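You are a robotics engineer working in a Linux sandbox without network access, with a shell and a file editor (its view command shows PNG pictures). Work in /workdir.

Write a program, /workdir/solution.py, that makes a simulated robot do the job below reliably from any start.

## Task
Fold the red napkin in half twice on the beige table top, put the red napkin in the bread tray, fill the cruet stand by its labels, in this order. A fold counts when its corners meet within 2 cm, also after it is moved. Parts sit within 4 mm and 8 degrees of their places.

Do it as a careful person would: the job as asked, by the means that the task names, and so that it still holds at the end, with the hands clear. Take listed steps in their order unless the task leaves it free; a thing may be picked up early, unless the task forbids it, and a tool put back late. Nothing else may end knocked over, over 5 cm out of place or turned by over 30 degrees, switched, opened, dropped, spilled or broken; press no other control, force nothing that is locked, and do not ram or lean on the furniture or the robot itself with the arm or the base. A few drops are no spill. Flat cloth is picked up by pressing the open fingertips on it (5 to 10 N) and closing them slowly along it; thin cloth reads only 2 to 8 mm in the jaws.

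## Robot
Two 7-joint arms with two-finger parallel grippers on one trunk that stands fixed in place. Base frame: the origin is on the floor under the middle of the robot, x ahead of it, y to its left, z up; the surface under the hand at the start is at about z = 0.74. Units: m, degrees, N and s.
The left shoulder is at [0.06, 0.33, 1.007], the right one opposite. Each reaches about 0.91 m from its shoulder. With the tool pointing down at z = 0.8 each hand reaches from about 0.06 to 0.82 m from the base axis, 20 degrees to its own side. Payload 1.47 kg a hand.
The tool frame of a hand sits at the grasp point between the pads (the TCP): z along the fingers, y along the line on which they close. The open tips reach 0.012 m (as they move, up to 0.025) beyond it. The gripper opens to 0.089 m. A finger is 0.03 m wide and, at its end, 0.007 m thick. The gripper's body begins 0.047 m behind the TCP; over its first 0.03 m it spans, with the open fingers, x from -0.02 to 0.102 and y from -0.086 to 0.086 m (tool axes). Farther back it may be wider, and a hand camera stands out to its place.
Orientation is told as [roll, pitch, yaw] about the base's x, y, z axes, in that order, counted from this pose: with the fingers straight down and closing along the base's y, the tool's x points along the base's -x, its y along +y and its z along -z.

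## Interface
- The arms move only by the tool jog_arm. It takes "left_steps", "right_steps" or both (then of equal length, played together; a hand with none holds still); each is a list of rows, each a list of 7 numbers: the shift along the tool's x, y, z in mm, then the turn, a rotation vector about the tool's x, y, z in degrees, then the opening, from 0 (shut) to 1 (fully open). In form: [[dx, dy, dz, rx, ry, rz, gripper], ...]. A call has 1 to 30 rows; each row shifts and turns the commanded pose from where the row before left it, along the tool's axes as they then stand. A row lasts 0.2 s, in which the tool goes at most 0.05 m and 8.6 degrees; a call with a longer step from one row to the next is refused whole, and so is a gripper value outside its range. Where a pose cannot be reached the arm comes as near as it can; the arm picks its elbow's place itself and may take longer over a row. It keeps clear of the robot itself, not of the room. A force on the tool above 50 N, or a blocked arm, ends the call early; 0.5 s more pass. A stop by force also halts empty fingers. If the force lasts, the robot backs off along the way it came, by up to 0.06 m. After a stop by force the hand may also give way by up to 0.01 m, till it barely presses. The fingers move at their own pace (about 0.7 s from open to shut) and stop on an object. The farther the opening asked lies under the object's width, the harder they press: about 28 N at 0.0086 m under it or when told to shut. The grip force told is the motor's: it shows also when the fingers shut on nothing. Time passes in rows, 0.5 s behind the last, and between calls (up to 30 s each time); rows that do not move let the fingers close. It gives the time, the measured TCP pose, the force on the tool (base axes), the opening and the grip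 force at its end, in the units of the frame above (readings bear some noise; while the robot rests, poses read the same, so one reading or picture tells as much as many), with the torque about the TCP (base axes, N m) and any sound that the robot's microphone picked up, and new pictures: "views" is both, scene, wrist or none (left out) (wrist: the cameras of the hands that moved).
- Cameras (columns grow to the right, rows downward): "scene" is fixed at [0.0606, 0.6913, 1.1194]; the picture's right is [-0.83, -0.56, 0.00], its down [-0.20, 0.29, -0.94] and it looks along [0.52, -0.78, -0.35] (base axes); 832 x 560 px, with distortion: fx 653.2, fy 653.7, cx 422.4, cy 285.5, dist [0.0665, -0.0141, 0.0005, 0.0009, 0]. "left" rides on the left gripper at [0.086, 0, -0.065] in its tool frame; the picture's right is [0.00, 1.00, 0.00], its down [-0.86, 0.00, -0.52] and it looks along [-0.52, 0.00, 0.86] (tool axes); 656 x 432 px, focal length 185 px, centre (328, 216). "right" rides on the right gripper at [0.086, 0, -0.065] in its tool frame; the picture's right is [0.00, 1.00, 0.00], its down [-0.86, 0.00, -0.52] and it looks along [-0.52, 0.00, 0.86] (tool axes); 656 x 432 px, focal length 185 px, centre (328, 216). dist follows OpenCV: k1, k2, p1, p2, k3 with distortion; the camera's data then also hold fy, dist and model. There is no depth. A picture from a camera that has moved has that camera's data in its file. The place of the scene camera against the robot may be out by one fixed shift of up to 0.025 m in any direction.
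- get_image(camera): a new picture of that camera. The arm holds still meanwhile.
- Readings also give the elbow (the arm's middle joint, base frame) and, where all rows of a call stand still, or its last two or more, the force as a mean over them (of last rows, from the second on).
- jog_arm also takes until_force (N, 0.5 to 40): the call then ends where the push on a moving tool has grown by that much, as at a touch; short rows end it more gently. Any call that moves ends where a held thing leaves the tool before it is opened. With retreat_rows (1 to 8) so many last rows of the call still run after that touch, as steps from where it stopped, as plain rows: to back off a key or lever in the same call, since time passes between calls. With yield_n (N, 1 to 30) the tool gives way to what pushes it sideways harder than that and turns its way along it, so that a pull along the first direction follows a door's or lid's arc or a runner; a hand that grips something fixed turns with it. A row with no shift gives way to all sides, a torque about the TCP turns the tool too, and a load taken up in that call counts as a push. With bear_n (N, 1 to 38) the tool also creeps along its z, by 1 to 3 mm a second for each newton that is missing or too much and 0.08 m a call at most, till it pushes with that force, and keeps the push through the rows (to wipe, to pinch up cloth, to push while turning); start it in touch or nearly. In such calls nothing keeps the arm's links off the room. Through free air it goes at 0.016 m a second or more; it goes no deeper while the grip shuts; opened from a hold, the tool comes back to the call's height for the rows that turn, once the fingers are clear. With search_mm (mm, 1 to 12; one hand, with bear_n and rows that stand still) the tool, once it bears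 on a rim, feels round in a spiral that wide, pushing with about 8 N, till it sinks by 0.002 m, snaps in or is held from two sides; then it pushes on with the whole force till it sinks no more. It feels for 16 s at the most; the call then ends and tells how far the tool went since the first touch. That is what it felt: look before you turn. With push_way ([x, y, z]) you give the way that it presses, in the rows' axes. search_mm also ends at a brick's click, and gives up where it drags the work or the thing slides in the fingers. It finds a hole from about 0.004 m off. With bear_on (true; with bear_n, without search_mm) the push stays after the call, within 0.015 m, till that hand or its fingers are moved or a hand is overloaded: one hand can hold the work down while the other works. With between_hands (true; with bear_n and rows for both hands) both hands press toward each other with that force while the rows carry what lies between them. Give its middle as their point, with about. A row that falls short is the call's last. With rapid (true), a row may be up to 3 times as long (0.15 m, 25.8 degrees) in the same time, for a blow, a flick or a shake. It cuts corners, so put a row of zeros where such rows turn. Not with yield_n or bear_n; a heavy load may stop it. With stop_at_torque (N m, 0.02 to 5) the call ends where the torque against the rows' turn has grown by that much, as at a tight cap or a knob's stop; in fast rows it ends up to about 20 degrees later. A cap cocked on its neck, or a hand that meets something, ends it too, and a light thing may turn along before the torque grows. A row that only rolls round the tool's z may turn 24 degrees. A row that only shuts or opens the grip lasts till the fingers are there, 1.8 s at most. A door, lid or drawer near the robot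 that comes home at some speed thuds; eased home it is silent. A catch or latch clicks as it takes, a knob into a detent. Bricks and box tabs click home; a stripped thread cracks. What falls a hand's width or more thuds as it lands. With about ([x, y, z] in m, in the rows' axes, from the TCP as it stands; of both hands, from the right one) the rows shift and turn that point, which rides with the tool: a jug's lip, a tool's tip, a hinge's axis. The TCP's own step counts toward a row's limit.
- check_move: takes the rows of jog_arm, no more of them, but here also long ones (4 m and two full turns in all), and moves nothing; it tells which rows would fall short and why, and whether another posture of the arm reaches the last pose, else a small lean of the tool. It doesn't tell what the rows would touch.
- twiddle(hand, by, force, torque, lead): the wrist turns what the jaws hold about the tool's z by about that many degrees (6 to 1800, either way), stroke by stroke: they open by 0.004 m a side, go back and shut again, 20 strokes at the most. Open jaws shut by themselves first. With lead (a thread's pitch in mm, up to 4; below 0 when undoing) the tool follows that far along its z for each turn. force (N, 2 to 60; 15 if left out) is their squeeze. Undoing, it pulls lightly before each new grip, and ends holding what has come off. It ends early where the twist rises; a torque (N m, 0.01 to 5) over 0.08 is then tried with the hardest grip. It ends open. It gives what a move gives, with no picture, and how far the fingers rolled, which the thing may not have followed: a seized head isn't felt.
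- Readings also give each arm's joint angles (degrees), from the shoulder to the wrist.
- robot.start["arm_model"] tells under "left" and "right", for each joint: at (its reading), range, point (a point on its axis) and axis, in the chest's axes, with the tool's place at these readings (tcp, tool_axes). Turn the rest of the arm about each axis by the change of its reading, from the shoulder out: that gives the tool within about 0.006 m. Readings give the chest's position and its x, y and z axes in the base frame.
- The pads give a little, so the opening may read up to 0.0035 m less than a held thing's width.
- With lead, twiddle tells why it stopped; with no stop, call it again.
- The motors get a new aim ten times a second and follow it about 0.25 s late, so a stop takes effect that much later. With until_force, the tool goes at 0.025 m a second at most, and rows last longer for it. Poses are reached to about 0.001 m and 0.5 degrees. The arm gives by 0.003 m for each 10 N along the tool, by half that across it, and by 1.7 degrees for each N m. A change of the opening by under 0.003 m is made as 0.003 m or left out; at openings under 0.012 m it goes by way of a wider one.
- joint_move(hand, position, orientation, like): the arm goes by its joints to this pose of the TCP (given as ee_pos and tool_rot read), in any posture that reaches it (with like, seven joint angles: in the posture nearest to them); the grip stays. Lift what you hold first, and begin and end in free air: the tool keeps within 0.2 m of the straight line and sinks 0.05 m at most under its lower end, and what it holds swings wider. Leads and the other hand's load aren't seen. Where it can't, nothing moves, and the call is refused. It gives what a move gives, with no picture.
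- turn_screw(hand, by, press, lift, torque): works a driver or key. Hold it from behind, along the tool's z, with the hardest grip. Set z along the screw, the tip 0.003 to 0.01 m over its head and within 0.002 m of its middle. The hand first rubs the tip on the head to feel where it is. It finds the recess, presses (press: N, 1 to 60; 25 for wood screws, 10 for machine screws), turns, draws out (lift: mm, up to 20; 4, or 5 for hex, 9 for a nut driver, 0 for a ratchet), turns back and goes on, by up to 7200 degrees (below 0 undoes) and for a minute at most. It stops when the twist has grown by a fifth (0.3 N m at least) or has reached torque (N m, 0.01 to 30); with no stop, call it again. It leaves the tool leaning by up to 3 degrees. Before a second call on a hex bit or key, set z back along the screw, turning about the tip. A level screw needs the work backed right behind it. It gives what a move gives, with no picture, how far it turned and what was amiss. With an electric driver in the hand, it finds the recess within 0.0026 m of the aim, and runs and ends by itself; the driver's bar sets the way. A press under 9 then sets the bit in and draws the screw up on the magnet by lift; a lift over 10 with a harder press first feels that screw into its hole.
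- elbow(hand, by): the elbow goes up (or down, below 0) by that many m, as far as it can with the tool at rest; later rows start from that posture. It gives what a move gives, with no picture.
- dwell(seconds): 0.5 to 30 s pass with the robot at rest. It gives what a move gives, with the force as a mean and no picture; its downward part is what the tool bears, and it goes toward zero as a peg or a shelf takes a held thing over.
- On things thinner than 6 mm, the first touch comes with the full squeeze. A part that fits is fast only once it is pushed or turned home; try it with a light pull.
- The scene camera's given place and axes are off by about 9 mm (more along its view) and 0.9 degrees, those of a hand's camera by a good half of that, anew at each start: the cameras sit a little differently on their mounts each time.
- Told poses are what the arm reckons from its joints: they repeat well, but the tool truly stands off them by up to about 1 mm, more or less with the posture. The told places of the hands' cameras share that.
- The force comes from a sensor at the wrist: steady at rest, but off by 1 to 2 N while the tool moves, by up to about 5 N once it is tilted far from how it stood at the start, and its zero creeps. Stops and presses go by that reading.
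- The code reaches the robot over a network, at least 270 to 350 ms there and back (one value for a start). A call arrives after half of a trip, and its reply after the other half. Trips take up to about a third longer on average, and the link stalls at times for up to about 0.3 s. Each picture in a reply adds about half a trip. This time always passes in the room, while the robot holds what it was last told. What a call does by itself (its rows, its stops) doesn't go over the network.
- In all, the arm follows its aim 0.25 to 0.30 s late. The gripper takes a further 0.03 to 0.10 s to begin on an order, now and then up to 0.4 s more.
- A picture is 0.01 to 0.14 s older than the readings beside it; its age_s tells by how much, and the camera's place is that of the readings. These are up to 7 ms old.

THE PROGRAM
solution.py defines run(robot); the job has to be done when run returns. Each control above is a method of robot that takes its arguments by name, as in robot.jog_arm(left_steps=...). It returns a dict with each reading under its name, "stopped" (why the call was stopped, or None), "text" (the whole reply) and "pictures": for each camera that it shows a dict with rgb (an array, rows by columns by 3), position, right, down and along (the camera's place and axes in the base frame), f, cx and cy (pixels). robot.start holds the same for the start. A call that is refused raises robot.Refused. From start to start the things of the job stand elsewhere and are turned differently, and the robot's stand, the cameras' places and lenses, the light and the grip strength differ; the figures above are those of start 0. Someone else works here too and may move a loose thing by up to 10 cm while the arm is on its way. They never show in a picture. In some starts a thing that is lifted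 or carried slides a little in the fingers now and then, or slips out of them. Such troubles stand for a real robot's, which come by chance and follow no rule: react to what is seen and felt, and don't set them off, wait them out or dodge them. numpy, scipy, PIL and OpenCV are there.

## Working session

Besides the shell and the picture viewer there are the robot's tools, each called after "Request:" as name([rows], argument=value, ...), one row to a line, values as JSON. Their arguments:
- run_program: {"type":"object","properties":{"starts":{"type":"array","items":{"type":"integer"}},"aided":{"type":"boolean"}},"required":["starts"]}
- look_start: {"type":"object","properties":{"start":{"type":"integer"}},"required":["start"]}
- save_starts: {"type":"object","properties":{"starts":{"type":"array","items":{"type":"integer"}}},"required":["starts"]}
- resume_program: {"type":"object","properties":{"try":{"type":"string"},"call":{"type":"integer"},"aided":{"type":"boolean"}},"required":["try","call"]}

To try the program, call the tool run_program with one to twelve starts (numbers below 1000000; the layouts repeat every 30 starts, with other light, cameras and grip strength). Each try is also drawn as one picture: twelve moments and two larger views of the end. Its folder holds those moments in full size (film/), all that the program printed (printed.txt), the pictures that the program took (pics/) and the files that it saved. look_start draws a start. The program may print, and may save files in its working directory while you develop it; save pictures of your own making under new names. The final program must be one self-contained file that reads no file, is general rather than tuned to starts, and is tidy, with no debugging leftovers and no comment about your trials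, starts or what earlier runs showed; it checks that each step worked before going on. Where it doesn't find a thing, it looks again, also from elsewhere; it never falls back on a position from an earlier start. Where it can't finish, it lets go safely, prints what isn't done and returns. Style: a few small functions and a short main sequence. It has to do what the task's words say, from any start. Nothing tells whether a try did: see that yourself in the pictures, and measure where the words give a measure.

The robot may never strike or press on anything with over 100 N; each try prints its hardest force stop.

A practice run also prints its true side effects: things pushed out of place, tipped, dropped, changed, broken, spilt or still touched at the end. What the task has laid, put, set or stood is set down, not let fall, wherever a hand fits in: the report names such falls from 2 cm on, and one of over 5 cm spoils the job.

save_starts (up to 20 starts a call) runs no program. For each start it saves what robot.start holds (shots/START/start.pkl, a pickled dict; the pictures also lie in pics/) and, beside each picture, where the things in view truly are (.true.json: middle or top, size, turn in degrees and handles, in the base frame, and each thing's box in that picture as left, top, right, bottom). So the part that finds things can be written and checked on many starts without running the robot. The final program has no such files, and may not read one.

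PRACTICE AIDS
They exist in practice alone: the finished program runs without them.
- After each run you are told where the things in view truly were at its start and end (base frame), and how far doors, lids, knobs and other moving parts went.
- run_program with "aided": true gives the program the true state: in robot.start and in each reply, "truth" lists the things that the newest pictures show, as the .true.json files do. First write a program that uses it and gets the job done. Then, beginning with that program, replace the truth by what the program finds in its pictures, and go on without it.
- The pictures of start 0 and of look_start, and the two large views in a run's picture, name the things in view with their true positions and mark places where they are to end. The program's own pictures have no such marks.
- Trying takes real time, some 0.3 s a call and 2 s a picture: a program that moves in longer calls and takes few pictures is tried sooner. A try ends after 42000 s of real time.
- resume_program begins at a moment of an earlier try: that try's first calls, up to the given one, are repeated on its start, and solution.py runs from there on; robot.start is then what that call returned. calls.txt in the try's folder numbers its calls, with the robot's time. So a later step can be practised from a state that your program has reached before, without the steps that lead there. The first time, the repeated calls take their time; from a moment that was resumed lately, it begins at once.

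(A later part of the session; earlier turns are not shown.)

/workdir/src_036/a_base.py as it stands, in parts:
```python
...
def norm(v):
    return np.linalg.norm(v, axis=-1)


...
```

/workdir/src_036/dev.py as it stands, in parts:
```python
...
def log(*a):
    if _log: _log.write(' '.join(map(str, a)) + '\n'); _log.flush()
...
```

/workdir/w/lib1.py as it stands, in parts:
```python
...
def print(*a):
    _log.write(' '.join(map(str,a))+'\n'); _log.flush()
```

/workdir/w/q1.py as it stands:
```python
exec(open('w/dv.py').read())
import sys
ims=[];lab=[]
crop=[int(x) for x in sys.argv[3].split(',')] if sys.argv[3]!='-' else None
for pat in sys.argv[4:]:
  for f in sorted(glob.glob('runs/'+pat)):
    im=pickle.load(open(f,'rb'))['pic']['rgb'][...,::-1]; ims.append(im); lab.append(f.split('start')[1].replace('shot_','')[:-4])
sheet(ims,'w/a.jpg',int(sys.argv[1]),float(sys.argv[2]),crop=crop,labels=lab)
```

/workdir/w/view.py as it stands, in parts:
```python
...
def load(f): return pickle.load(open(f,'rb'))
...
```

```bash
cd /workdir; cat > w/m1.py <<'E'
import sys,glob,re,numpy as np
def cs(l): return np.array(eval(l[l.index('[['):l.index(']]')+2]))
for d in sorted(glob.glob(f'runs/{sys.argv[1]}_*')):
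    out=[]
    for l in open(d+'/log.txt'):
        if l.startswith('F1 d'): out.append('\n'+d[-3:]+' F1 '+'/'.join(l.split()[2:4]))
        if l.startswith('F2'): out.append(l.strip()[:40])
        if l.startswith('MID'): out.append('M')
        if 'pinched' in l and out and out[-1][0] in 'Mw' and len([o for o in out[-3:] if o[0]=='w'])<2: out.append('w'+l.split()[-1][3:])
        if l.startswith('LOPSIDED'): out.append('L'+','.join(l.split()[1:]))
        if l.startswith('ST ') and l.split()[1] in ('seen','slid','laid','tray'): out.append(l.split()[1][:2]+l.split()[2])
        if l.startswith('TRAY'): out.append('TRAY'+l.split()[2])
    print(' '.join(out),end='')
E
python3 w/m1.py 035 | cut -c1-200
```

```text
750 F1 14/27 
750 F1 16/14 F2 start {'shift': 0, 'fold': 2, 'rise': se42 se41 F2 drape 13 41 sl40 la49 se47 se44 se42 se41 se41 TRAY22 
750 F1 11/20 F2 start {'shift': 0, 'fold': 2, 'rise': se40 se40 F2 drape 13 40 sl40 sl41 la41 se42 se41 se42 TRAY16F2 start {'shift': 0, 'fold': 2, 'rise': F2 start {'shift': 0, 'fold': 2, 'rise': M w
752 F1 21/5 F2 start {'shift': 0, 'fold': 2, 'rise': se39 se38 F2 drape 30 38 sl38 la27 se26 se27 se28 TRAY14 
752 F1 27/23 F2 start {'shift': 0, 'fold': 2, 'rise': se44 se42 F2 drape 11 42 sl41 la34 se33 se25 se19 TRAY18 
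752 F1 7/19 F2 start {'shift': 0, 'fold': 2, 'rise': se41 F2 drape 5 41 sl42 sl42 la40 se39 se29 se30 se30 se31 TRAY25 
752 F1 21/15 F2 start {'shift': 0, 'fold': 2, 'rise': 
752 F1 4/5 F2 start {'shift': 0, 'fold': 2, 'rise': se24 F2 drape 9 24 sl23 la24 se29 TRAY32
754 F1 11/12 F2 start {'shift': 0, 'fold': 2, 'rise': se25 F2 drape 21 25 sl25 la29 se28 se18 TRAY13 
754 F1 8/20 F2 start {'shift': 0, 'fold': 2, 'rise': se30 se31 F2 drape 2 31 sl29 la18 se18 se13 se5 TRAY9 
754 F1 9/24 F2 start {'shift': 0, 'fold': 2, 'rise': se44 se47 F2 drape 14 47 sl46 la41 se40 se24 TRAY9 
754 F1 8/23 F2 start {'shift': 0, 'fold': 2, 'rise': se48 se45 se45 se44 se44 F2 drape 26 44 sl44 sl45 sl45 la56 se35 TRAY15F2 start {'shift': 0, 'fold': 2, 'rise': M w027 w027 L-7,5 se36 F2 mid 6 36 
761 F1 9/21 F2 start {'shift': 0, 'fold': 2, 'rise': 
761 F1 10/6 F2 start {'shift': 0, 'fold': 2, 'rise': se190 se190 se190 F2 drape 26 190 
761 F1 3/8 F2 start {'shift': 0, 'fold': 2, 'rise': 
761 F1 10/22 F2 start {'shift': 0, 'fold': 2, 'rise': se25 F2 drape 26 25 sl25 la16 se15 se12 TRAY11 
761 F1 10/7 F2 start {'shift': 0, 'fold': 2, 'rise': 
761 F1 6/6 F2 start {'shift': 0, 'fold': 2, 'rise': se43 F2 drape 31 43 sl43 la41 se41 se38 TRAY42
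762 F1 10/8 F2 start {'shift': 0, 'fold': 2, 'rise': 
762 F1 8/24 F2 start {'shift': 0, 'fold': 2, 'rise': se23 se24 F2 drape 24 24 sl24 la31 se29 TRAY22F2 start {'shift': 0, 'fold': 2, 'rise': M w033 w022 L-1,-11 se33 se32 F2 mid 7 32 sl32 la27 se27 se2
764 F1 6/8 F2 start {'shift': 0, 'fold': 2, 'rise': se25 F2 drape 27 25 sl26 la18 se19 TRAY16 
764 F1 14/25 F2 start {'shift': 0, 'fold': 2, 'rise': se41 se38 F2 drape 13 38 sl39 la41 se40 se22 TRAY15 
764 F1 10/14 F2 start {'shift': 0, 'fold': 2, 'rise': se31 se34 se30 se32 F2 drape 31 32 sl32 la22 se21 se19 TRAY20 
764 F1 10/25 F2 start {'shift': 0, 'fold': 2, 'rise': se32 se30 F2 drape 25 30 sl31 la18 se14 TRAY320
765 F1 13/38 
765 F1 14/12 F2 start {'shift': 0, 'fold': 2, 'rise': se52 F2 drape 53 52 sl52 la40 se40 TRAY38 
765 F1 18/22 F2 start {'shift': 0, 'fold': 2, 'rise': se32 F2 drape 5 32 sl32 la22 se22 TRAY6 
765 F1 13/25 F2 start {'shift': 0, 'fold': 2, 'rise': se29 se28 F2 drape 21 28 sl28 la43 se43 TRAY28
772 F1 20/21 F2 start {'shift': 0, 'fold': 2, 'rise': 
772 F1 8/8 F2 start {'shift': 0, 'fold': 2, 'rise':
773 F1 6/8 F2 start {'shift': 0, 'fold': 2, 'rise': se38 F2 drape 31 38 sl37 la41 se41 se37 TRAY13 
773 F1 10/12 F2 start {'shift': 0, 'fold': 2, 'rise': se26 F2 drape 15 26 sl26 la25 se24 TRAY13 
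773 F1 21/20 F2 start {'shift': 0, 'fold': 2, 'rise': 
773 F1 4/7 F2 start {'shift': 0, 'fold': 2, 'rise': se33 F2 drape 32 33 sl31 la28 se28 se30 TRAY18 
773 F1 19/12 F2 start {'shift': 0, 'fold': 2, 'rise': se27 se28 F2 drape 27 28 sl29 la35 se36 se36 TRAY11
```

```bash
cd /workdir; cat > w/m2.py <<'E'
import sys,glob,re,numpy as np
for d in sorted(sum((glob.glob(f'runs/{r}_*') for r in sys.argv[1:]),[])):
    L=open(d+'/log.txt').read().split('\n')
    for i,l in enumerate(L):
        if l.startswith('MID'):
            hand=l.split()[1]; out=[d[5:8],d[-3:],hand[0]]
            prev=[x for x in L[max(0,i-12):i] if 'NAP' in x]
            if prev: out.append('pre'+re.sub(r'\s+',',',prev[-1].split('mm')[1].strip()[1:-1].strip()).rsplit(',',4)[0])
            for m in L[i+1:i+60]:
                if m.startswith(('MID','ROUND','pair')): break
                if 'pinched' in m and m[0]=='#': out.append(m.split()[4][0]+m.split()[-1][3:])
                if m.startswith('LOPS'): out.append('L'+','.join(m.split()[1:]))
                if 'NAP' in m and m.split()[1] in ('mid','hang','layA','laid'): 
                    v=m.split('mm')[1].strip()[1:-1].split(); out.append(m.split()[1]+':'+(','.join(v[:2]) if m.split()[1]=='mid' else v[-1]))
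                if m.startswith('ST ') and m.split()[1] in('seen','slid','laid','tray'): out.append(m.split()[1][:2]+m.split()[2])
            nx=[m for m in L[i+1:i+70] if m.startswith('ROUND')]
            if nx: out.append('A'+nx[0].split()[5])
            print(*out)
E
python3 w/m2.py 030 031 032 033 035 | cut -c1-150
```

```text
030 630 l pre6,7 l108 r091
030 631 l pre4,15 l02 r032 mid:12,15 A0.499
030 631 l pre7,12 l032 r027 mid:6,13 hang:34 layA:42 hang:25 hang:30
030 635 l pre13,14 l021 r029 mid:9,12 hang:96 layA:62 hang:80 hang:74 A0.249
030 639 l pre6,7 l032 r043 mid:6,10 hang:23 layA:29 hang:20 hang:19 A0.215
030 647 l pre3,6 l02 r027
031 661 l pre8,47 l028 r031 mid:15,47 hang:53 A0.251
031 664 l pre9,18 l032 r032 mid:9,32 hang:51 A0.261
031 666 l pre9,40 l101 r027 mid:6,38 hang:72 A0.298
031 668 l pre5,22 l027 r027 mid:4,23 hang:38 A0.264
031 669 l pre5,20 l028 r02 mid:5,19 hang:30 A0.269
031 673 r pre9,17 l027 r024 mid:9,15 hang:57 A0.274
031 680 r pre11,23 l021 r023 mid:16,21 hang:61 A0.259
031 682 l pre5,13 l1 r02 mid:2,18 hang:95 A0.287
031 683 r pre7,21 l029 r07 mid:11,21 hang:98 A0.288
031 687 l pre14,14 l029 r023 mid:12,17 hang:31 A0.268
032 690 r pre14,30 l028 r032 mid:14,31 hang:34 hang:32 hang:29 hang:32 layA:22 hang:31 l028 r299 l103 r299 laid:66
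032 692 r pre6,15 l075 r02 mid:6,12 hang:169 layA:183 hang:200 hang:199 hang:204 hang:209 A0.345
032 692 r pre6,23 l027 r025 mid:9,19 hang:31 hang:21 hang:27 hang:28 layA:22 hang:23 l027 r305 l04 r305 laid:35
032 693 l pre8,10 l1 r027 A0.5
032 693 l pre9,10 l027 r027 mid:9,11 hang:69 layA:26 hang:54 hang:42 hang:47 hang:40 l024 r296 l027 r296 laid:34 l088 A0.439
032 695 l pre10,14 l029 r019 mid:7,9 hang:33 hang:25 hang:23 hang:24 layA:18 hang:25 l102 r301 laid:29 l029 r301 hang:279 A0.33
032 698 l pre11,17 l024 r02 mid:9,16 hang:36 hang:36 hang:37 hang:40 layA:41 hang:41 l024 r3 l024 r3 laid:48 l084 A0.33
032 701 r pre10,25 l019 r024 mid:17,19 hang:56 hang:61 hang:45 hang:58 layA:54 hang:59 A0.231
032 703 r pre11,17 l023 r023 mid:11,12 hang:32 hang:40 hang:26 hang:28 layA:17 hang:30 l023 r301 l023 r301 laid:77 l056 A0.304
032 705 l pre5,15 l029 r029 mid:4,13 hang:24 layA:18 hang:20 hang:16 hang:15 hang:17 l045 r304 laid:31 l061 r304 hang:369 A0.365
032 706 r pre5,14 l02 r028 mid:7,16 hang:39 layA:18 hang:32 hang:37 hang:40 hang:42 l028 r3 l032 r3 laid:34
032 713 l pre7,12 l021 r025 mid:7,12 hang:49 hang:32 hang:25 hang:26 layA:26 hang:25 l065 r304 laid:19 l036 r304 hang:267 A0.253
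033 722 r pre2,10 l032 r032 mid:2,10 hang:59 layA:34 sl32 l015 r3 laid:28 la28 tr28 l084 r3 hang:167 laid:121 A0.158
033 723 l pre7,11 l029 r029 mid:11,17 hang:44 layA:23 sl16 l017 r299 laid:32 la32 tr32 l02 r299 hang:193 laid:114 A0.159
033 725 l pre5,13 l1 r032 A0.512
033 727 l pre8,49 l019 r019 mid:12,54 hang:51 layA:60 sl62 l019 r301 laid:67 la67 tr69 l024 r301 hang:98 laid:62
033 728 l pre15,51 l035 r027 mid:16,52 hang:46 layA:39 sl39 l019 r3 laid:54 la54 tr54 l019 r3 hang:152 laid:78
033 731 r pre14,25 l029 r101 A0.501
033 731 r pre18,24 l029 r101 A0.499
033 731 l pre8,10 l101 r029 A0.507
033 731 l pre6,9 l101 r029 A0.497
033 733 r pre3,15 l032 r099 A0.511
033 733 r pre11,11 l029 r099 A0.51
033 735 l pre8,10 l024 r024 mid:7,12 hang:42 layA:31 sl31 l015 r299 laid:49 la49 tr50 l029 r299 hang:105 laid:131 A0.189
033 743 r pre6,12 l032 r025 mid:6,11 hang:56 layA:39 sl37 l029 r299 laid:32 la32 tr33 l029 r299 hang:113 laid:59
033 747 r pre9,9 l028 r032 mid:10,14 hang:43 layA:30 sl25 l016 r3 laid:31 la31 tr30 l02 r3 hang:174 laid:102 A0.172
035 751 r pre5,15 l021 r027 L-4,4 mid:5,18 hang:45 layA:42 se43 se35 se35 sl35 laid:21 la21 se20 l021 r303 hang:369 A0.36
035 751 l pre16,18 l024 r021 L-22,8 mid:12,21 A0.509
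035 759 l pre8,15 l027 r027 L-7,5 mid:10,13 hang:63 layA:36 se36 sl37 laid:11 la11 se11 l019 r296 hang:347 A0.383
035 759 r pre6,19 l027 r084 A0.509
035 759 r pre3,28 l027 r095 A0.509
035 759 r pre2,30 l03 r095 A0.506
035 759 l pre2,23 l03 r027 L-23,-9 mid:7,20 A0.515
035 763 r pre13,13 l033 r022 L-1,-11 mid:9,12 hang:70 layA:31 se33 se32 sl32 laid:27 la27 se27 se21 se14 l019 r3 hang:367 A0.295
035 763 r pre9,16 l033 r019 A0.515
035 763 r pre8,13 l033 r022 L2,-19 mid:9,13 A0.513
035 763 r pre9,12 l019 r022 L7,-25 mid:8,11 A0.513
035 763 r pre9,23 l022 r015 A0.485
035 763 r pre7,22 l022 r019 A0.491
035 763 r pre5,17 l044 r03 L14,-18 mid:5,13 A0.497
035 763 r pre8,10 l033 r022 L1,-15 mid:7,9 hang:26 layA:20 se20 sl19 laid:26 la26 se24
```

```bash
cd /workdir; cat > w/m3.py <<'E'
import sys,glob,re,numpy as np
np.set_printoptions(linewidth=200)
def cs(l): return np.array(eval(l[l.index('[['):l.index(']]')+2]))
for d in sorted(sum((glob.glob(f'runs/{r}_*') for r in sys.argv[1:]),[])):
    L=open(d+'/log.txt').read().split('\n')
    for i,l in enumerate(L):
        if not l.startswith('MID'): continue
        blk=[]
        for m in L[i+1:i+70]:
            if m.startswith(('MID','ROUND','pair')): break
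            blk.append(m)
        lay=[m for m in blk if 'NAP layA' in m]
        if not lay: continue
        pre=cs([x for x in L[max(0,i-14):i] if 'NAP' in x][-1]); ends=cs(l); hw=(ends[1]-ends[0]); hw/=np.linalg.norm(hw); al=np.array([hw[1],-hw[0]]); al*=np.sign(al[0])
        B=np.array([al,hw]); u=(pre[:,:2]-ends[1])@B.T
        far=u[:,0]>0; order=[]
        f=sorted(np.flatnonzero(far),key=lambda k:pre[k,2]); n=sorted(np.flatnonzero(~far),key=lambda k:pre[k,2])
        if len(f)!=2: continue
        order=[f[1],f[0],n[0],n[1]]
        I=lambda x:(1000*x).round().astype(int)
        print(d[5:8],d[-3:],l.split()[1][0],'pre len',I(np.abs(u[order,0])),'side',I(u[order,1]),[m.split()[4][0]+m.split()[-1][3:] for m in blk if 'pinched' in m and m[0]=='#'][:2])
        for m in blk:
            if 'NAP' in m and m.split()[1] in('mid','hang','layA'):
                c=cs(m)[order]; v=(c[:,:2]-ends[1])@B.T; t=m.split()[1]
                if t=='mid': print('     mid len',I(np.abs(v[:,0])),'side',I(v[:,1]))
                if t=='layA': print('     layA o',I(v[:,0]-v[:,0].max()),'side',I(v[:,1]-v[:,1].max()),'z',I(c[:,2]-.74),m.split()[-1][:-1]); break
                if t=='hang' and d[5:8]!='032': print('     hang z',I(c[:,2]-c[:,2].min()),'side',I(v[:,1]-v[:,1].max()),'splay',I(v[:,0]-v[:,0].min()))
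E
python3 w/m3.py 033 035
```

```text
033 722 r pre len [160 160 173 173] side [ -1   0 -12  -1] ['l032', 'r032']
     mid len [136 138 141 140] side [-14 -13  -1   9]
     hang z [ 6  0 13  4] side [-37 -33 -23   0] splay [57 43  0 31]
     layA o [  0   0 -22  -8] side [-31 -29 -31   0] z [2 1 0 1] 34
033 723 l pre len [155 159 172 164] side [ 1  7 -4  4] ['l029', 'r029']
     mid len [117 134 141 135] side [ 0  3 -7  1]
     hang z [20  0  4  2] side [-14   0 -12  -6] splay [36 42  0  8]
     layA o [-18   0  -9  -2] side [ -8   0 -13 -10] z [12  1  1  1] 23
033 727 l pre len [159 152 168 170] side [  6   4 -46   3] ['l019', 'r019']
     mid len [128 118 147 151] side [  9   7 -47   6]
     hang z [20 30  1  0] side [  0 -10 -39 -15] splay [33 41 13  0]
     layA o [ -6 -14 -11   0] side [  0  -7 -60 -13] z [6 5 2 1] 60
033 728 l pre len [155 159 172 171] side [  5  12  12 -39] ['l035', 'r027']
     mid len [124 134 147 139] side [  2   4  18 -33]
     hang z [34 25  0 19] side [ -7  -2   0 -21] splay [30 12  0  1]
     layA o [ -9   0   0 -34] side [-19 -14 -12   0] z [23 17  1  5] 39
033 735 l pre len [159 161 172 165] side [-8 -2 -1  6] ['l024', 'r024']
     mid len [125 131 149 145] side [-6  5 -9 -3]
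     hang z [26 23  0  0] side [-25   0 -26 -25] splay [33 24  0 15]
     layA o [-17 -17 -11   0] side [-19   0 -21 -26] z [5 1 1 3] 31
033 743 r pre len [155 161 171 172] side [  2  -1   1 -11] ['l032', 'r025']
     mid len [133 139 143 141] side [-12 -15  14   4]
     hang z [8 5 0 5] side [-30 -30   0 -16] splay [47 46  0  8]
     layA o [ -5   0  -6 -16] side [-35 -38   0  -9] z [10  9  4  3] 39
033 747 r pre len [160 160 166 169] side [-6  2  2 -6] ['l028', 'r032']
     mid len [132 132 140 141] side [-22  -8  -7 -17]
     hang z [6 0 1 4] side [-21 -11  -1   0] splay [38 32 30  0]
     layA o [ -2   0  -2 -16] side [-26 -12  -4   0] z [7 8 9 1] 30
035 751 r pre len [165 167 167 168] side [ 0  4 -4  9] ['l021', 'r027']
     mid len [137 140 137 133] side [ 4  8 -2 16]
     hang z [ 7  0 11 15] side [-29 -24 -25   0] splay [43 17  0 10]
     layA o [  0  -1 -33 -31] side [-28 -22 -18   0] z [1 1 1 1] 42
035 759 l pre len [160 164 166 168] side [  0   2  -1 -16] ['l027', 'r027']
     mid len [132 140 135 137] side [ 0 -1  7 -6]
     hang z [12  4  0 16] side [ -4  -8   0 -21] splay [61 41 42  0]
     layA o [ -4   0  -3 -25] side [ -2  -4   0 -28] z [8 1 1 1] 36
035 763 r pre len [163 162 162 170] side [ -9   4  -1 -11] ['l033', 'r022']
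     mid len [140 140 140 146] side [-15  -3 -11 -18]
     hang z [13  0  3  9] side [-21  -2   0  -4] splay [68 22 18  0]
     layA o [  0  -4  -8 -24] side [-20  -3  -8   0] z [4 1 1 1] 31
035 763 r pre len [165 167 169 163] side [ -3   3 -12  -6] ['l033', 'r022']
     mid len [135 143 142 138] side [  0   1 -14  -9]
     hang z [13  0  3  2] side [ -1   0 -12 -12] splay [21 15  0  1]
     layA o [ -4   0 -19  -8] side [-8  0 -4 -9] z [9 2 1 1] 20
```

```bash
cd /workdir; cat > w/m4.py <<'E'
import sys,glob,re,numpy as np
rows=[]
for d in sorted(sum((glob.glob(f'runs/{r}_*') for r in sys.argv[1:]),[])):
    L=open(d+'/log.txt').read().split('\n')
    for i,l in enumerate(L[:-1]):
        if l.startswith('ROUND') and 'NAP' in L[i+1]:
            a=float(l.split()[5]); m=L[i+1]; mm=[int(x) for x in m.split('mm')[1].strip()[1:-1].split()]
            top=float(m.split('top')[1].split()[0])
            if .46<a<.54 and mm[1]<30: rows.append((mm[1],a,round(1000*(top-.74)),re.findall(r'\[([^\]]*)\]',l)[0]))
for r in sorted(rows)[::3]: print(*r)
E
python3 w/m4.py 035 036; python3 -c "
import pickle,glob
d=pickle.load(open(sorted(glob.glob('runs/036_start784/shot_*inspect*'))[0],'rb')); print(d['truth']['red napkin'])"
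```

```text
3 0.519 16 0.324 0.156 0.336 0.159
5 0.515 16 0.337 0.156 0.33  0.152
6 0.527 16 0.332 0.161 0.337 0.155
7 0.514 16 0.335 0.153 0.331 0.159
8 0.501 19 0.349 0.146 0.33  0.161
8 0.512 15 0.326 0.155 0.341 0.15 
9 0.522 14 0.339 0.162 0.331 0.152
10 0.49 24 0.343 0.161 0.318 0.149
11 0.497 28 0.317 0.158 0.338 0.152
11 0.529 8 0.332 0.16  0.337 0.16 
12 0.51 14 0.321 0.161 0.334 0.16 
12 0.513 11 0.333 0.159 0.342 0.151
13 0.505 9 0.326 0.16  0.336 0.158
13 0.517 15 0.332 0.161 0.34  0.148
14 0.515 28 0.328 0.158 0.34  0.144
15 0.528 13 0.333 0.155 0.335 0.162
16 0.513 12 0.335 0.158 0.335 0.153
18 0.497 20 0.337 0.153 0.323 0.15 
18 0.519 16 0.347 0.151 0.319 0.165
18 0.527 16 0.344 0.16  0.32  0.166
20 0.495 30 0.336 0.143 0.33  0.134
20 0.521 15 0.339 0.16  0.335 0.163
21 0.52 15 0.336 0.151 0.326 0.154
22 0.497 26 0.334 0.151 0.342 0.147
23 0.49 26 0.138 0.321 0.158 0.331
23 0.508 27 0.308 0.161 0.344 0.153
23 0.524 17 0.334 0.147 0.341 0.156
25 0.509 18 0.335 0.155 0.317 0.166
25 0.515 12 0.328 0.155 0.34  0.162
27 0.499 24 0.326 0.144 0.342 0.159
29 0.471 17 0.137 0.33  0.15  0.327
{'name': 'red napkin', 'centre': [0.463, 0.18, 0.744], 'corners': [[0.358, 0.211, 0.75], [0.431, 0.07, 0.741], [0.571, 0.132, 0.74], [0.504, 0.285, 0.741]], 'top_z': 0.765, 'own_corners': [[0.363, 0.206, 0.742], [0.362, 0.216, 0.741], [0.365, 0.222, 0.741], [0.358, 0.211, 0.75]], 'lies_open': 0.25}
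```

```bash
cd /workdir; python3 w/q1.py 3 1.0 - '036_start784/shot_*inspect*' ; ls runs/036_start784/ | grep -E "inspect|shang|hems|half" | tr '\n' ' '; cat w/sheet.py
```

```text
shot_147_left_half.pkl shot_148_right_half.pkl shot_171_left_half.pkl shot_172_right_half.pkl shot_195_left_half.pkl shot_196_right_half.pkl shot_295_left_half.pkl shot_296_right_half.pkl shot_311_left_hems.pkl shot_312_right_hems.pkl shot_325_left_half.pkl shot_326_right_half.pkl shot_344_left_inspect.pkl shot_354_scene_shang.pkl shot_361_left_inspect.pkl shot_383_left_inspect.pkl shot_387_left_inspect.pkl shot_455_left_half.pkl shot_456_right_half.pkl shot_471_left_hems.pkl shot_472_right_hems.pkl shot_485_left_half.pkl shot_486_right_half.pkl shot_501_left_inspect.pkl shot_511_scene_shang.pkl shot_520_left_inspect.pkl shot_542_left_inspect.pkl shot_547_left_inspect.pkl shot_551_left_inspect.pkl shot_645_left_half.pkl shot_646_right_half.pkl shot_705_left_half.pkl shot_706_right_half.pkl import cv2,sys,numpy as np
def sheet(paths,out,cols,scale=1.0,crop=None,labels=None):
    ims=[]
    for i,p in enumerate(paths):
        im=cv2.imread(p) if isinstance(p,str) else p
        if crop: im=im[crop[1]:crop[3],crop[0]:crop[2]]
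        im=cv2.resize(im,None,fx=scale,fy=scale,interpolation=cv2.INTER_AREA if scale<1 else cv2.INTER_CUBIC)
        im=im.copy()
        if labels: cv2.putText(im,str(labels[i]),(4,16),0,0.55,(255,255,0),2)
        ims.append(im)
    h=max(i.shape[0] for i in ims); w=max(i.shape[1] for i in ims)
    rows=(len(ims)+cols-1)//cols
    S=np.zeros((rows*h,cols*w,3),np.uint8)
    for k,im in enumerate(ims):
        S[k//cols*h:k//cols*h+im.shape[0],k%cols*w:k%cols*w+im.shape[1]]=im
    cv2.imwrite(out,S)
```

View /workdir/w/a.jpg

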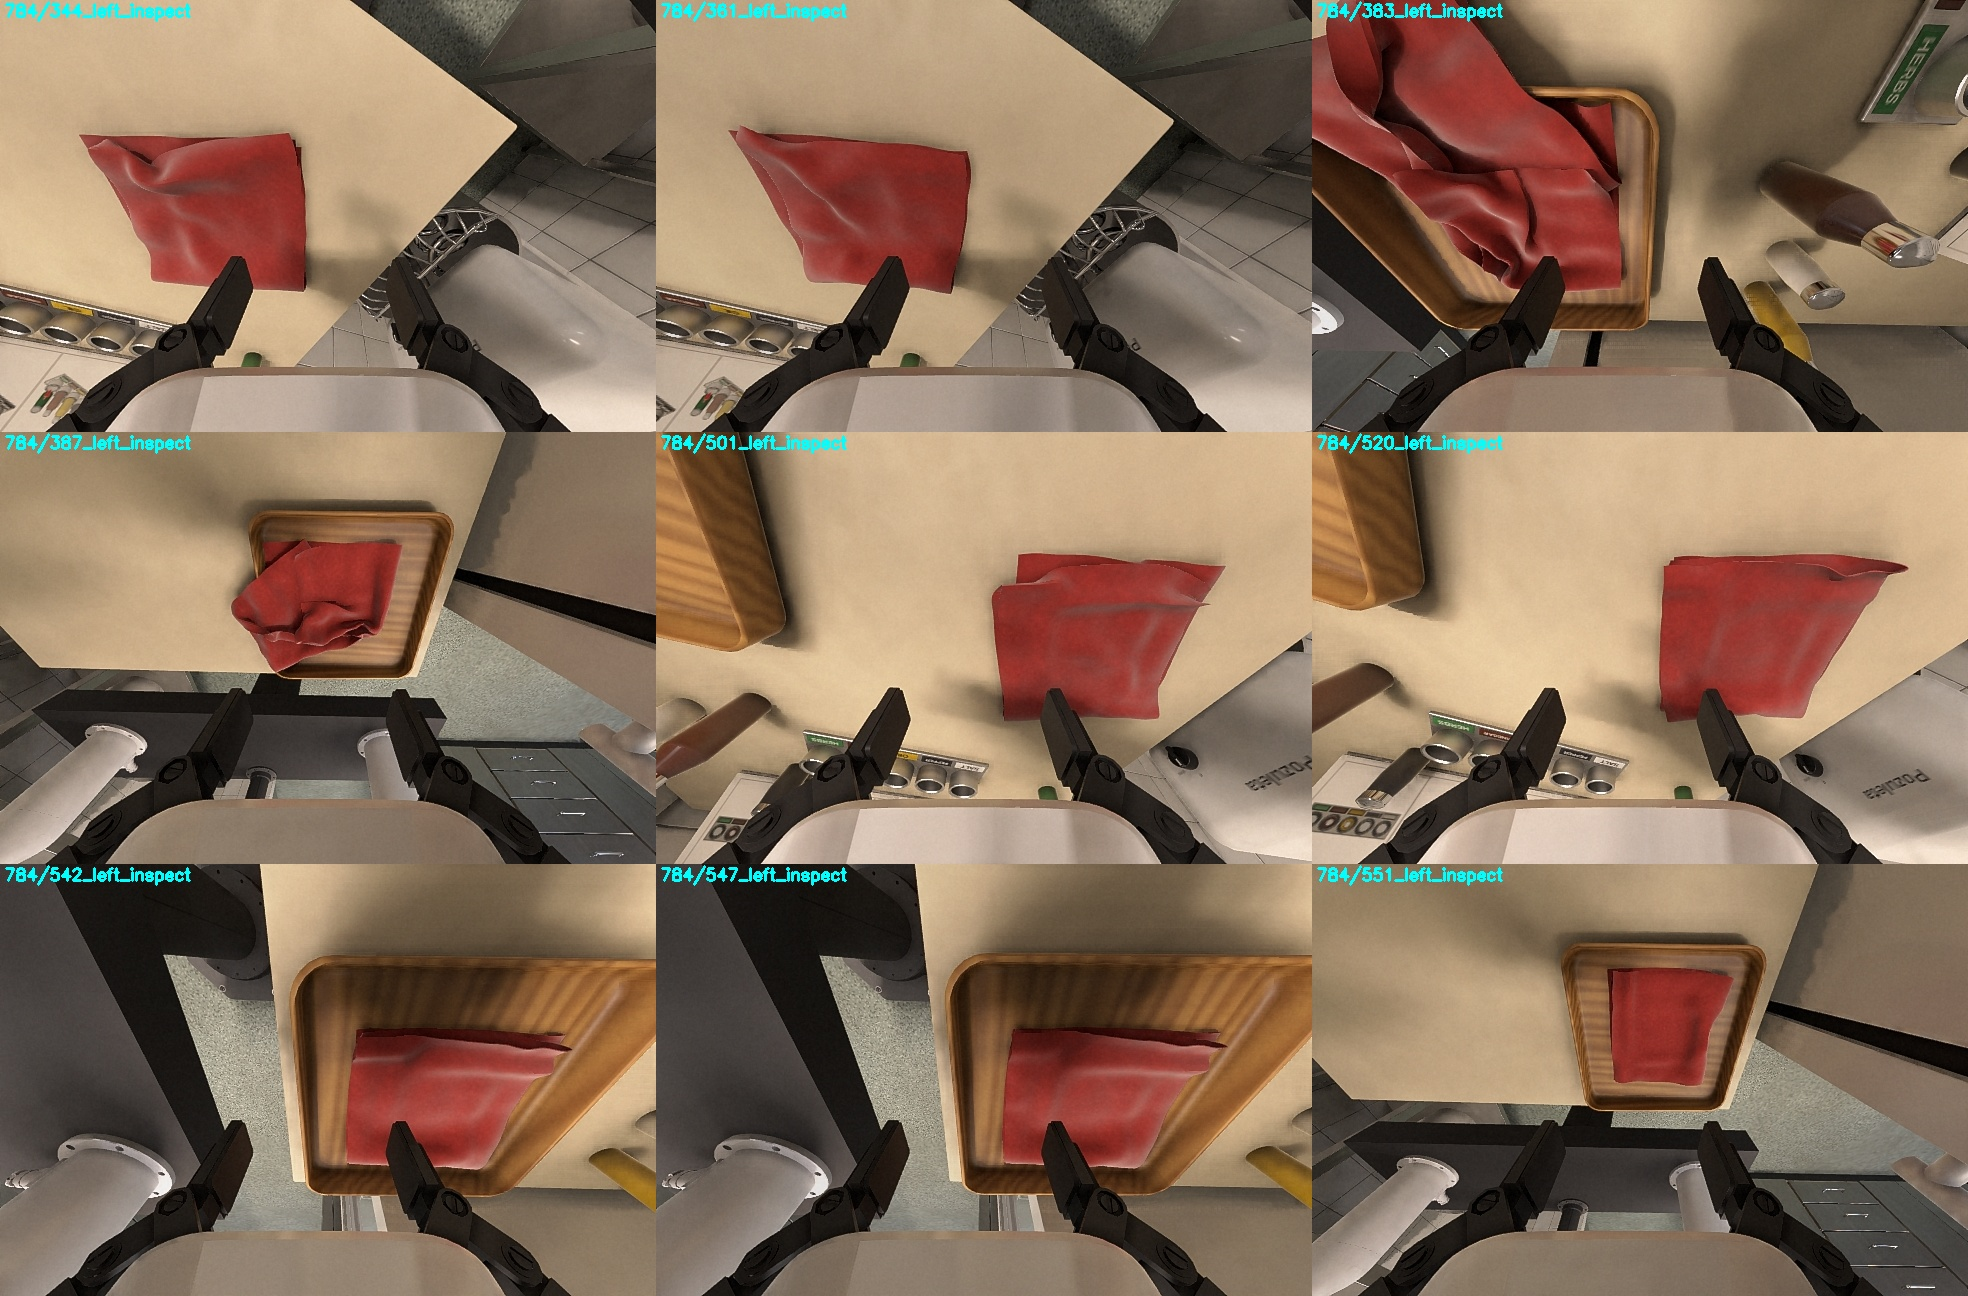

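```bash
cd /workdir; python3 w/q1.py 4 1.6 208,170,448,340 '033_start731/shot_*pinched*' '033_start733/shot_*pinched*' '035_start759/shot_*pinched*' '035_start763/shot_*pinched*'; grep -h -A6 "^MID" runs/035_start759/log.txt | grep -v NAP | cut -c1-170 | head -24; grep -n "HEM_MARGINS" src_035/f_cloth.py; sed -n '/^def edge_holds/,/^def /p' src_035/f_cloth.py
```

```text
MID left [[0.5083, 0.1175], [0.4519, 0.2759]] {'left': [0.458, 0.2637, 0.7698, 108.2626, 4.0738, -12.3452], 'right': [0.5015, 0.1317, 0.7689, -71.7374, -2.507, 7.597]}
#270 t657.8 wall1559 pinched left [  0.458   0.262   0.784 108.435   4.485 -12.524] q [  6.   6.   1. 146.  30.  24.  89.] F [0.2, -0.1, 0.4] w 0.0027
#270 t657.8 wall1559 pinched right [  0.501   0.133   0.78  -71.893  -2.488   7.288] q [ 52.  44.  -9.  87.  18.  48. 105.] F [0.6, 0.4, -0.5] w 0.0027
LOPSIDED -7 5
#272 t660.1 wall1570 mid left [  0.459   0.262   0.808 108.435   4.485 -12.524] q [  6.   2.   0. 146.  26.  28.  92.] F [0.6, -0.7, 0.5] w 0.0027
#272 t660.1 wall1570 mid right [  0.502   0.133   0.804 -71.893  -2.519   7.383] q [ 52.  41. -10.  87.  17.  50. 106.] F [0.2, 1.1, -0.1] w 0.0027
--
MID right [[0.4707, 0.2592], [0.5332, 0.11]] {'left': [0.4793, 0.2436, 0.7678, 110.9734, 1.0738, -2.8012], 'right': [0.526, 0.1217, 0.7698, -69.0266, -4.6532, 12.1387]}
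#544 t1306.7 wall3237 pinched left [  0.48    0.243   0.781 110.997   0.982  -2.837] q [ 12.  11.  -1. 139.   6.  28. 117.] F [0.7, 0.2, 0.5] w 0.0027
#544 t1306.7 wall3237 pinched right [  0.525   0.124   0.781 -69.     -4.695  12.23 ] q [ 36.  45.   7.  86.  10.  46. 102.] F [0.4, -0.4, 0.0] w 0.0084
ROUND 38 call 550 area 0.509 [0.328 0.154 0.332 0.161] [0.003 0.001 0.004 0.003] t 1317.8 wall 3287
HEMGAPS [-0.003  0.01 ]
--
MID right [[0.4735, 0.263], [0.5312, 0.1127]] {'left': [0.4816, 0.2471, 0.7678, 109.248, 0.989, -2.8323], 'right': [0.5244, 0.1247, 0.7698, -70.752, -4.2856, 12.2733]}
#556 t1329.9 wall3329 pinched left [  0.482   0.247   0.781 109.597   0.979  -3.048] q [ 11.  11.  -1. 139.   6.  29. 115.] F [0.3, -0.3, 0.5] w 0.0027
#556 t1329.9 wall3329 pinched right [  0.523   0.126   0.782 -70.677  -4.553  12.391] q [ 37.  44.   6.  86.  12.  46. 103.] F [0.3, -0.1, -0.1] w 0.0095
ROUND 39 call 562 area 0.509 [0.327 0.153 0.333 0.162] [0.002 0.001 0.005 0.003] t 1344.2 wall 3389
HEMGAPS [-0.003  0.009]
--
MID right [[0.4743, 0.2648], [0.5329, 0.1149]] {'left': [0.4825, 0.249, 0.7678, 109.5928, 1.006, -2.8263], 'right': [0.526, 0.1268, 0.7698, -70.4072, -4.3593, 12.2473]}
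#568 t1355.2 wall3429 pinched left [  0.482   0.249   0.781 109.797   0.956  -2.951] q [ 10.  11.   0. 139.   6.  29. 115.] F [0.7, -0.5, 0.6] w 0.003
#568 t1355.2 wall3429 pinched right [  0.524   0.128   0.78  -70.366  -4.612  12.051] q [ 38.  45.   4.  85.  13.  46. 103.] F [0.4, -0.1, -0.5] w 0.0095
ROUND 40 call 574 area 0.506 [0.324 0.154 0.332 0.16 ] [0.002 0.001 0.005 0.004] t 1364.8 wall 3466
pair False False [  0.66   0.18   0.77 -26.86   0.     0.  ] [ 0.39  0.07  0.77 68.28  0.    0.  ]
301:FOLD_LINE, HEM_MARGINS = 25, {"left": 0, "right": 0}
345:                                + (flap + HEM_MARGINS[hand]) * way, way) for hand, (offset, _, _) in holds.items())
def edge_holds(rig, ends, depth, goal_line, inset=0.014, leans=(0, 0), z=PINCH_Z):
    """Poses, line and holds for the hands near both ends of an edge (given anticlockwise), this deep inside it."""
    left, right = sorted(ends, key=lambda end: -end @ (0.2, 1))
    line, holds = wrap(bearing(left - right), 90), {}
    for (hand, arm), end, lean in zip(rig.arms.items(), (left, right), leans):
        spin = hand_spin(arm, end, line, goal_line - line, end)
        holds[hand] = (arm.sign * (norm(left - right) / 2 - inset), spin - line, lean)
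    place = ends.mean(0) + depth * left_of(unit(ends[1] - ends[0]))
    return hold_poses(rig, holds, place, z, line), line, holds


def free_corners(rig, place, way):
```

View /workdir/w/a.jpg

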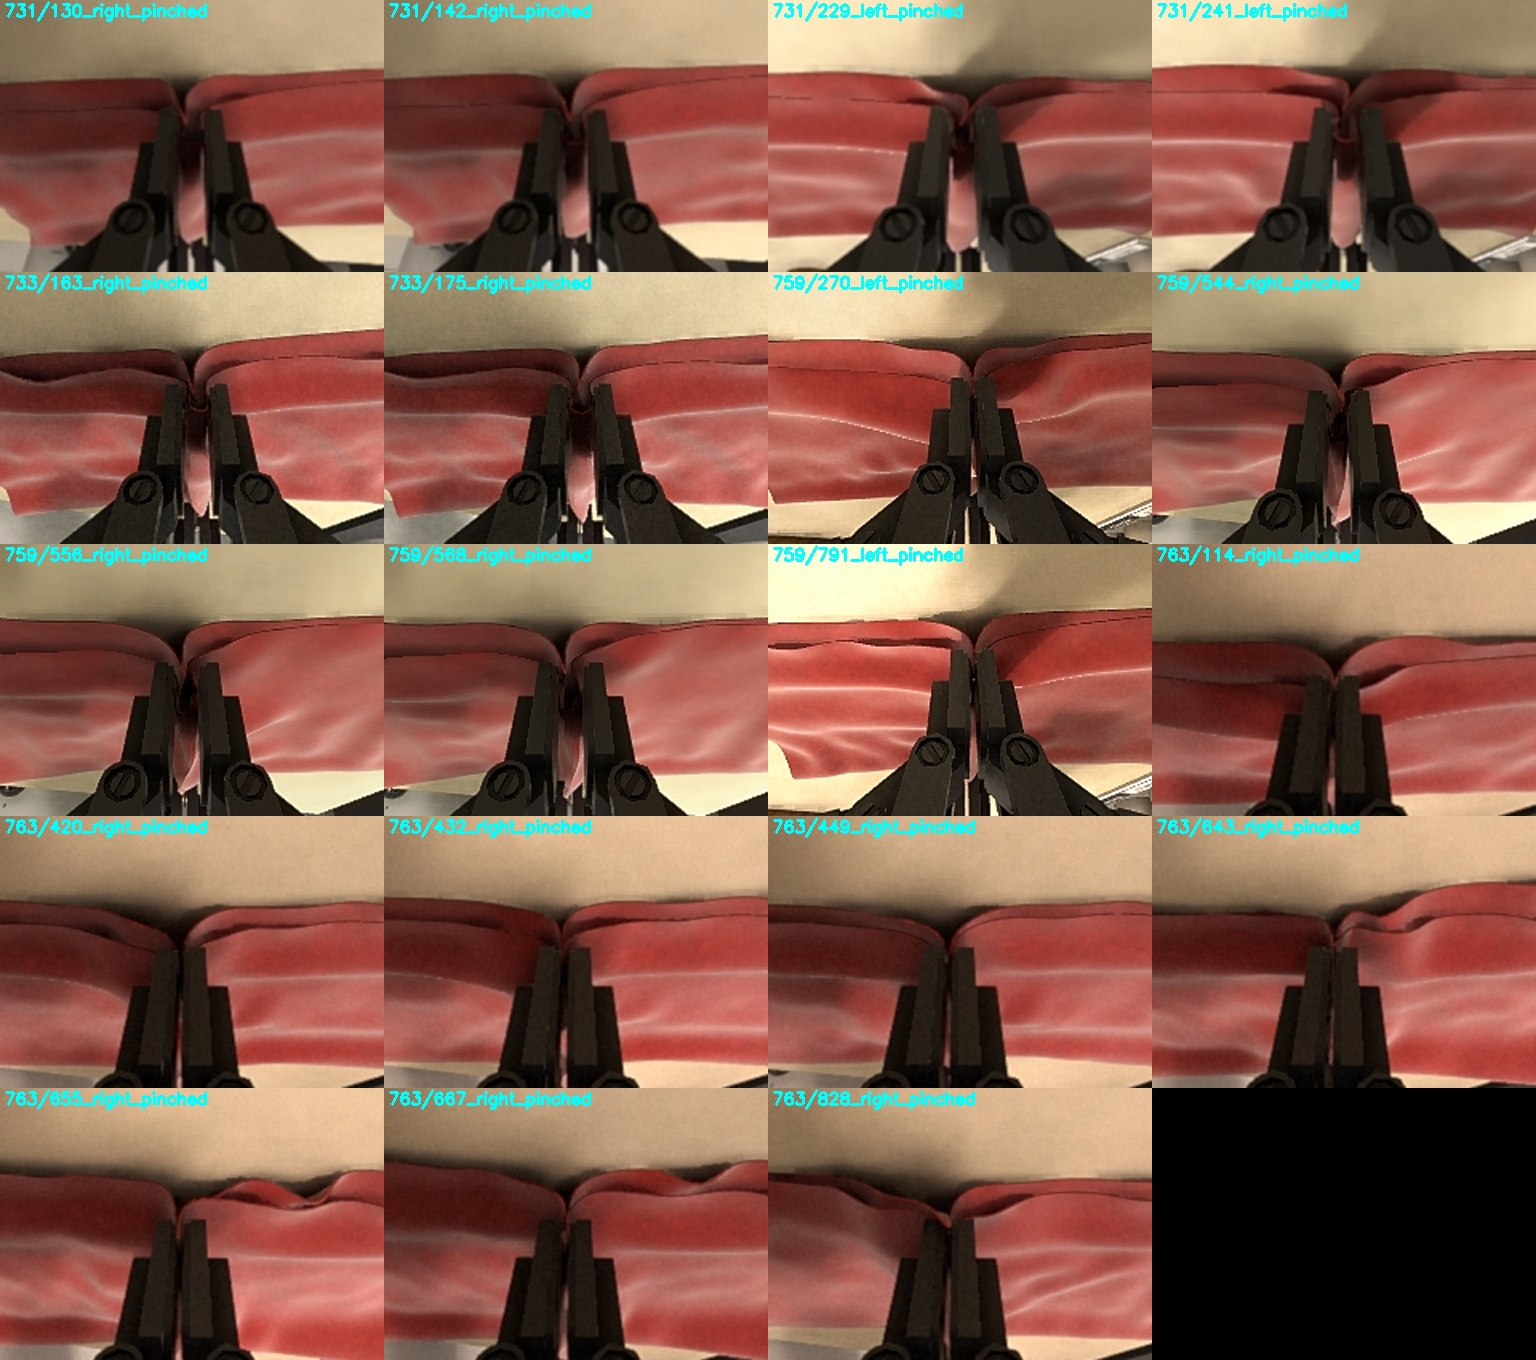

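```bash
cd /workdir; cat > w/m5.py <<'E'
import glob,pickle,numpy as np,itertools
S=set(); flat=[]; half=[]
for f in glob.glob('runs/03[356]_*/shot_*left_look*.pkl')+glob.glob('runs/03[56]_*/shot_*left_hems*.pkl'):
    n=pickle.load(open(f,'rb'))['truth'].get('red napkin')
    if not n: continue
    key=str(n['own_corners'])
    if key in S: continue
    S.add(key); c=np.array(n['own_corners']); q=np.array(n['corners'])
    d=np.sort([np.linalg.norm(a-b) for a,b in itertools.combinations(c,2)])
    if n['lies_open']>.97: flat+=list(d[:4])
    if .44<n['lies_open']<.56 and d[1]<.03:
        for v in q:
            dd=np.linalg.norm(c-v,axis=1); o=np.argsort(dd)[:2]
            if dd[o[0]]>.1:
                b,t=sorted(o,key=lambda i:c[i,2]); half.append((dd[b],dd[t],v[2]-.74,n['top_z']-.74,c[t,2]-c[b,2]))
flat=np.array(flat)*1000; print(len(flat),np.percentile(flat,[5,25,50,75,95]).round())
h=(np.array(half)*1000).round().astype(int); print(len(h))
for k,nm in enumerate(['to bottom','to top','z','top']):
    u,c=np.unique(h[:,k]//2*2,return_counts=True); print(nm,' '.join(f'{a}:{b}' for a,b in zip(u,c)))
E
python3 w/m5.py
```

```text
88 [310. 324. 329. 333. 335.]
216
to bottom 128:1 130:1 132:1 134:3 136:2 138:2 140:2 142:3 144:3 146:7 148:5 150:11 152:14 154:15 156:18 158:14 160:22 162:23 164:28 166:36 168:4 170:1
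to top 132:3 134:4 136:2 140:1 144:6 146:4 148:5 150:7 152:11 154:14 156:21 158:28 160:32 162:32 164:29 166:15 168:2
z 0:107 2:30 4:10 6:6 8:10 10:11 12:14 14:19 16:3 18:1 24:2 26:2 28:1
top 8:8 10:18 12:16 14:60 16:46 18:16 20:14 22:4 24:14 26:12 28:6 30:2
```

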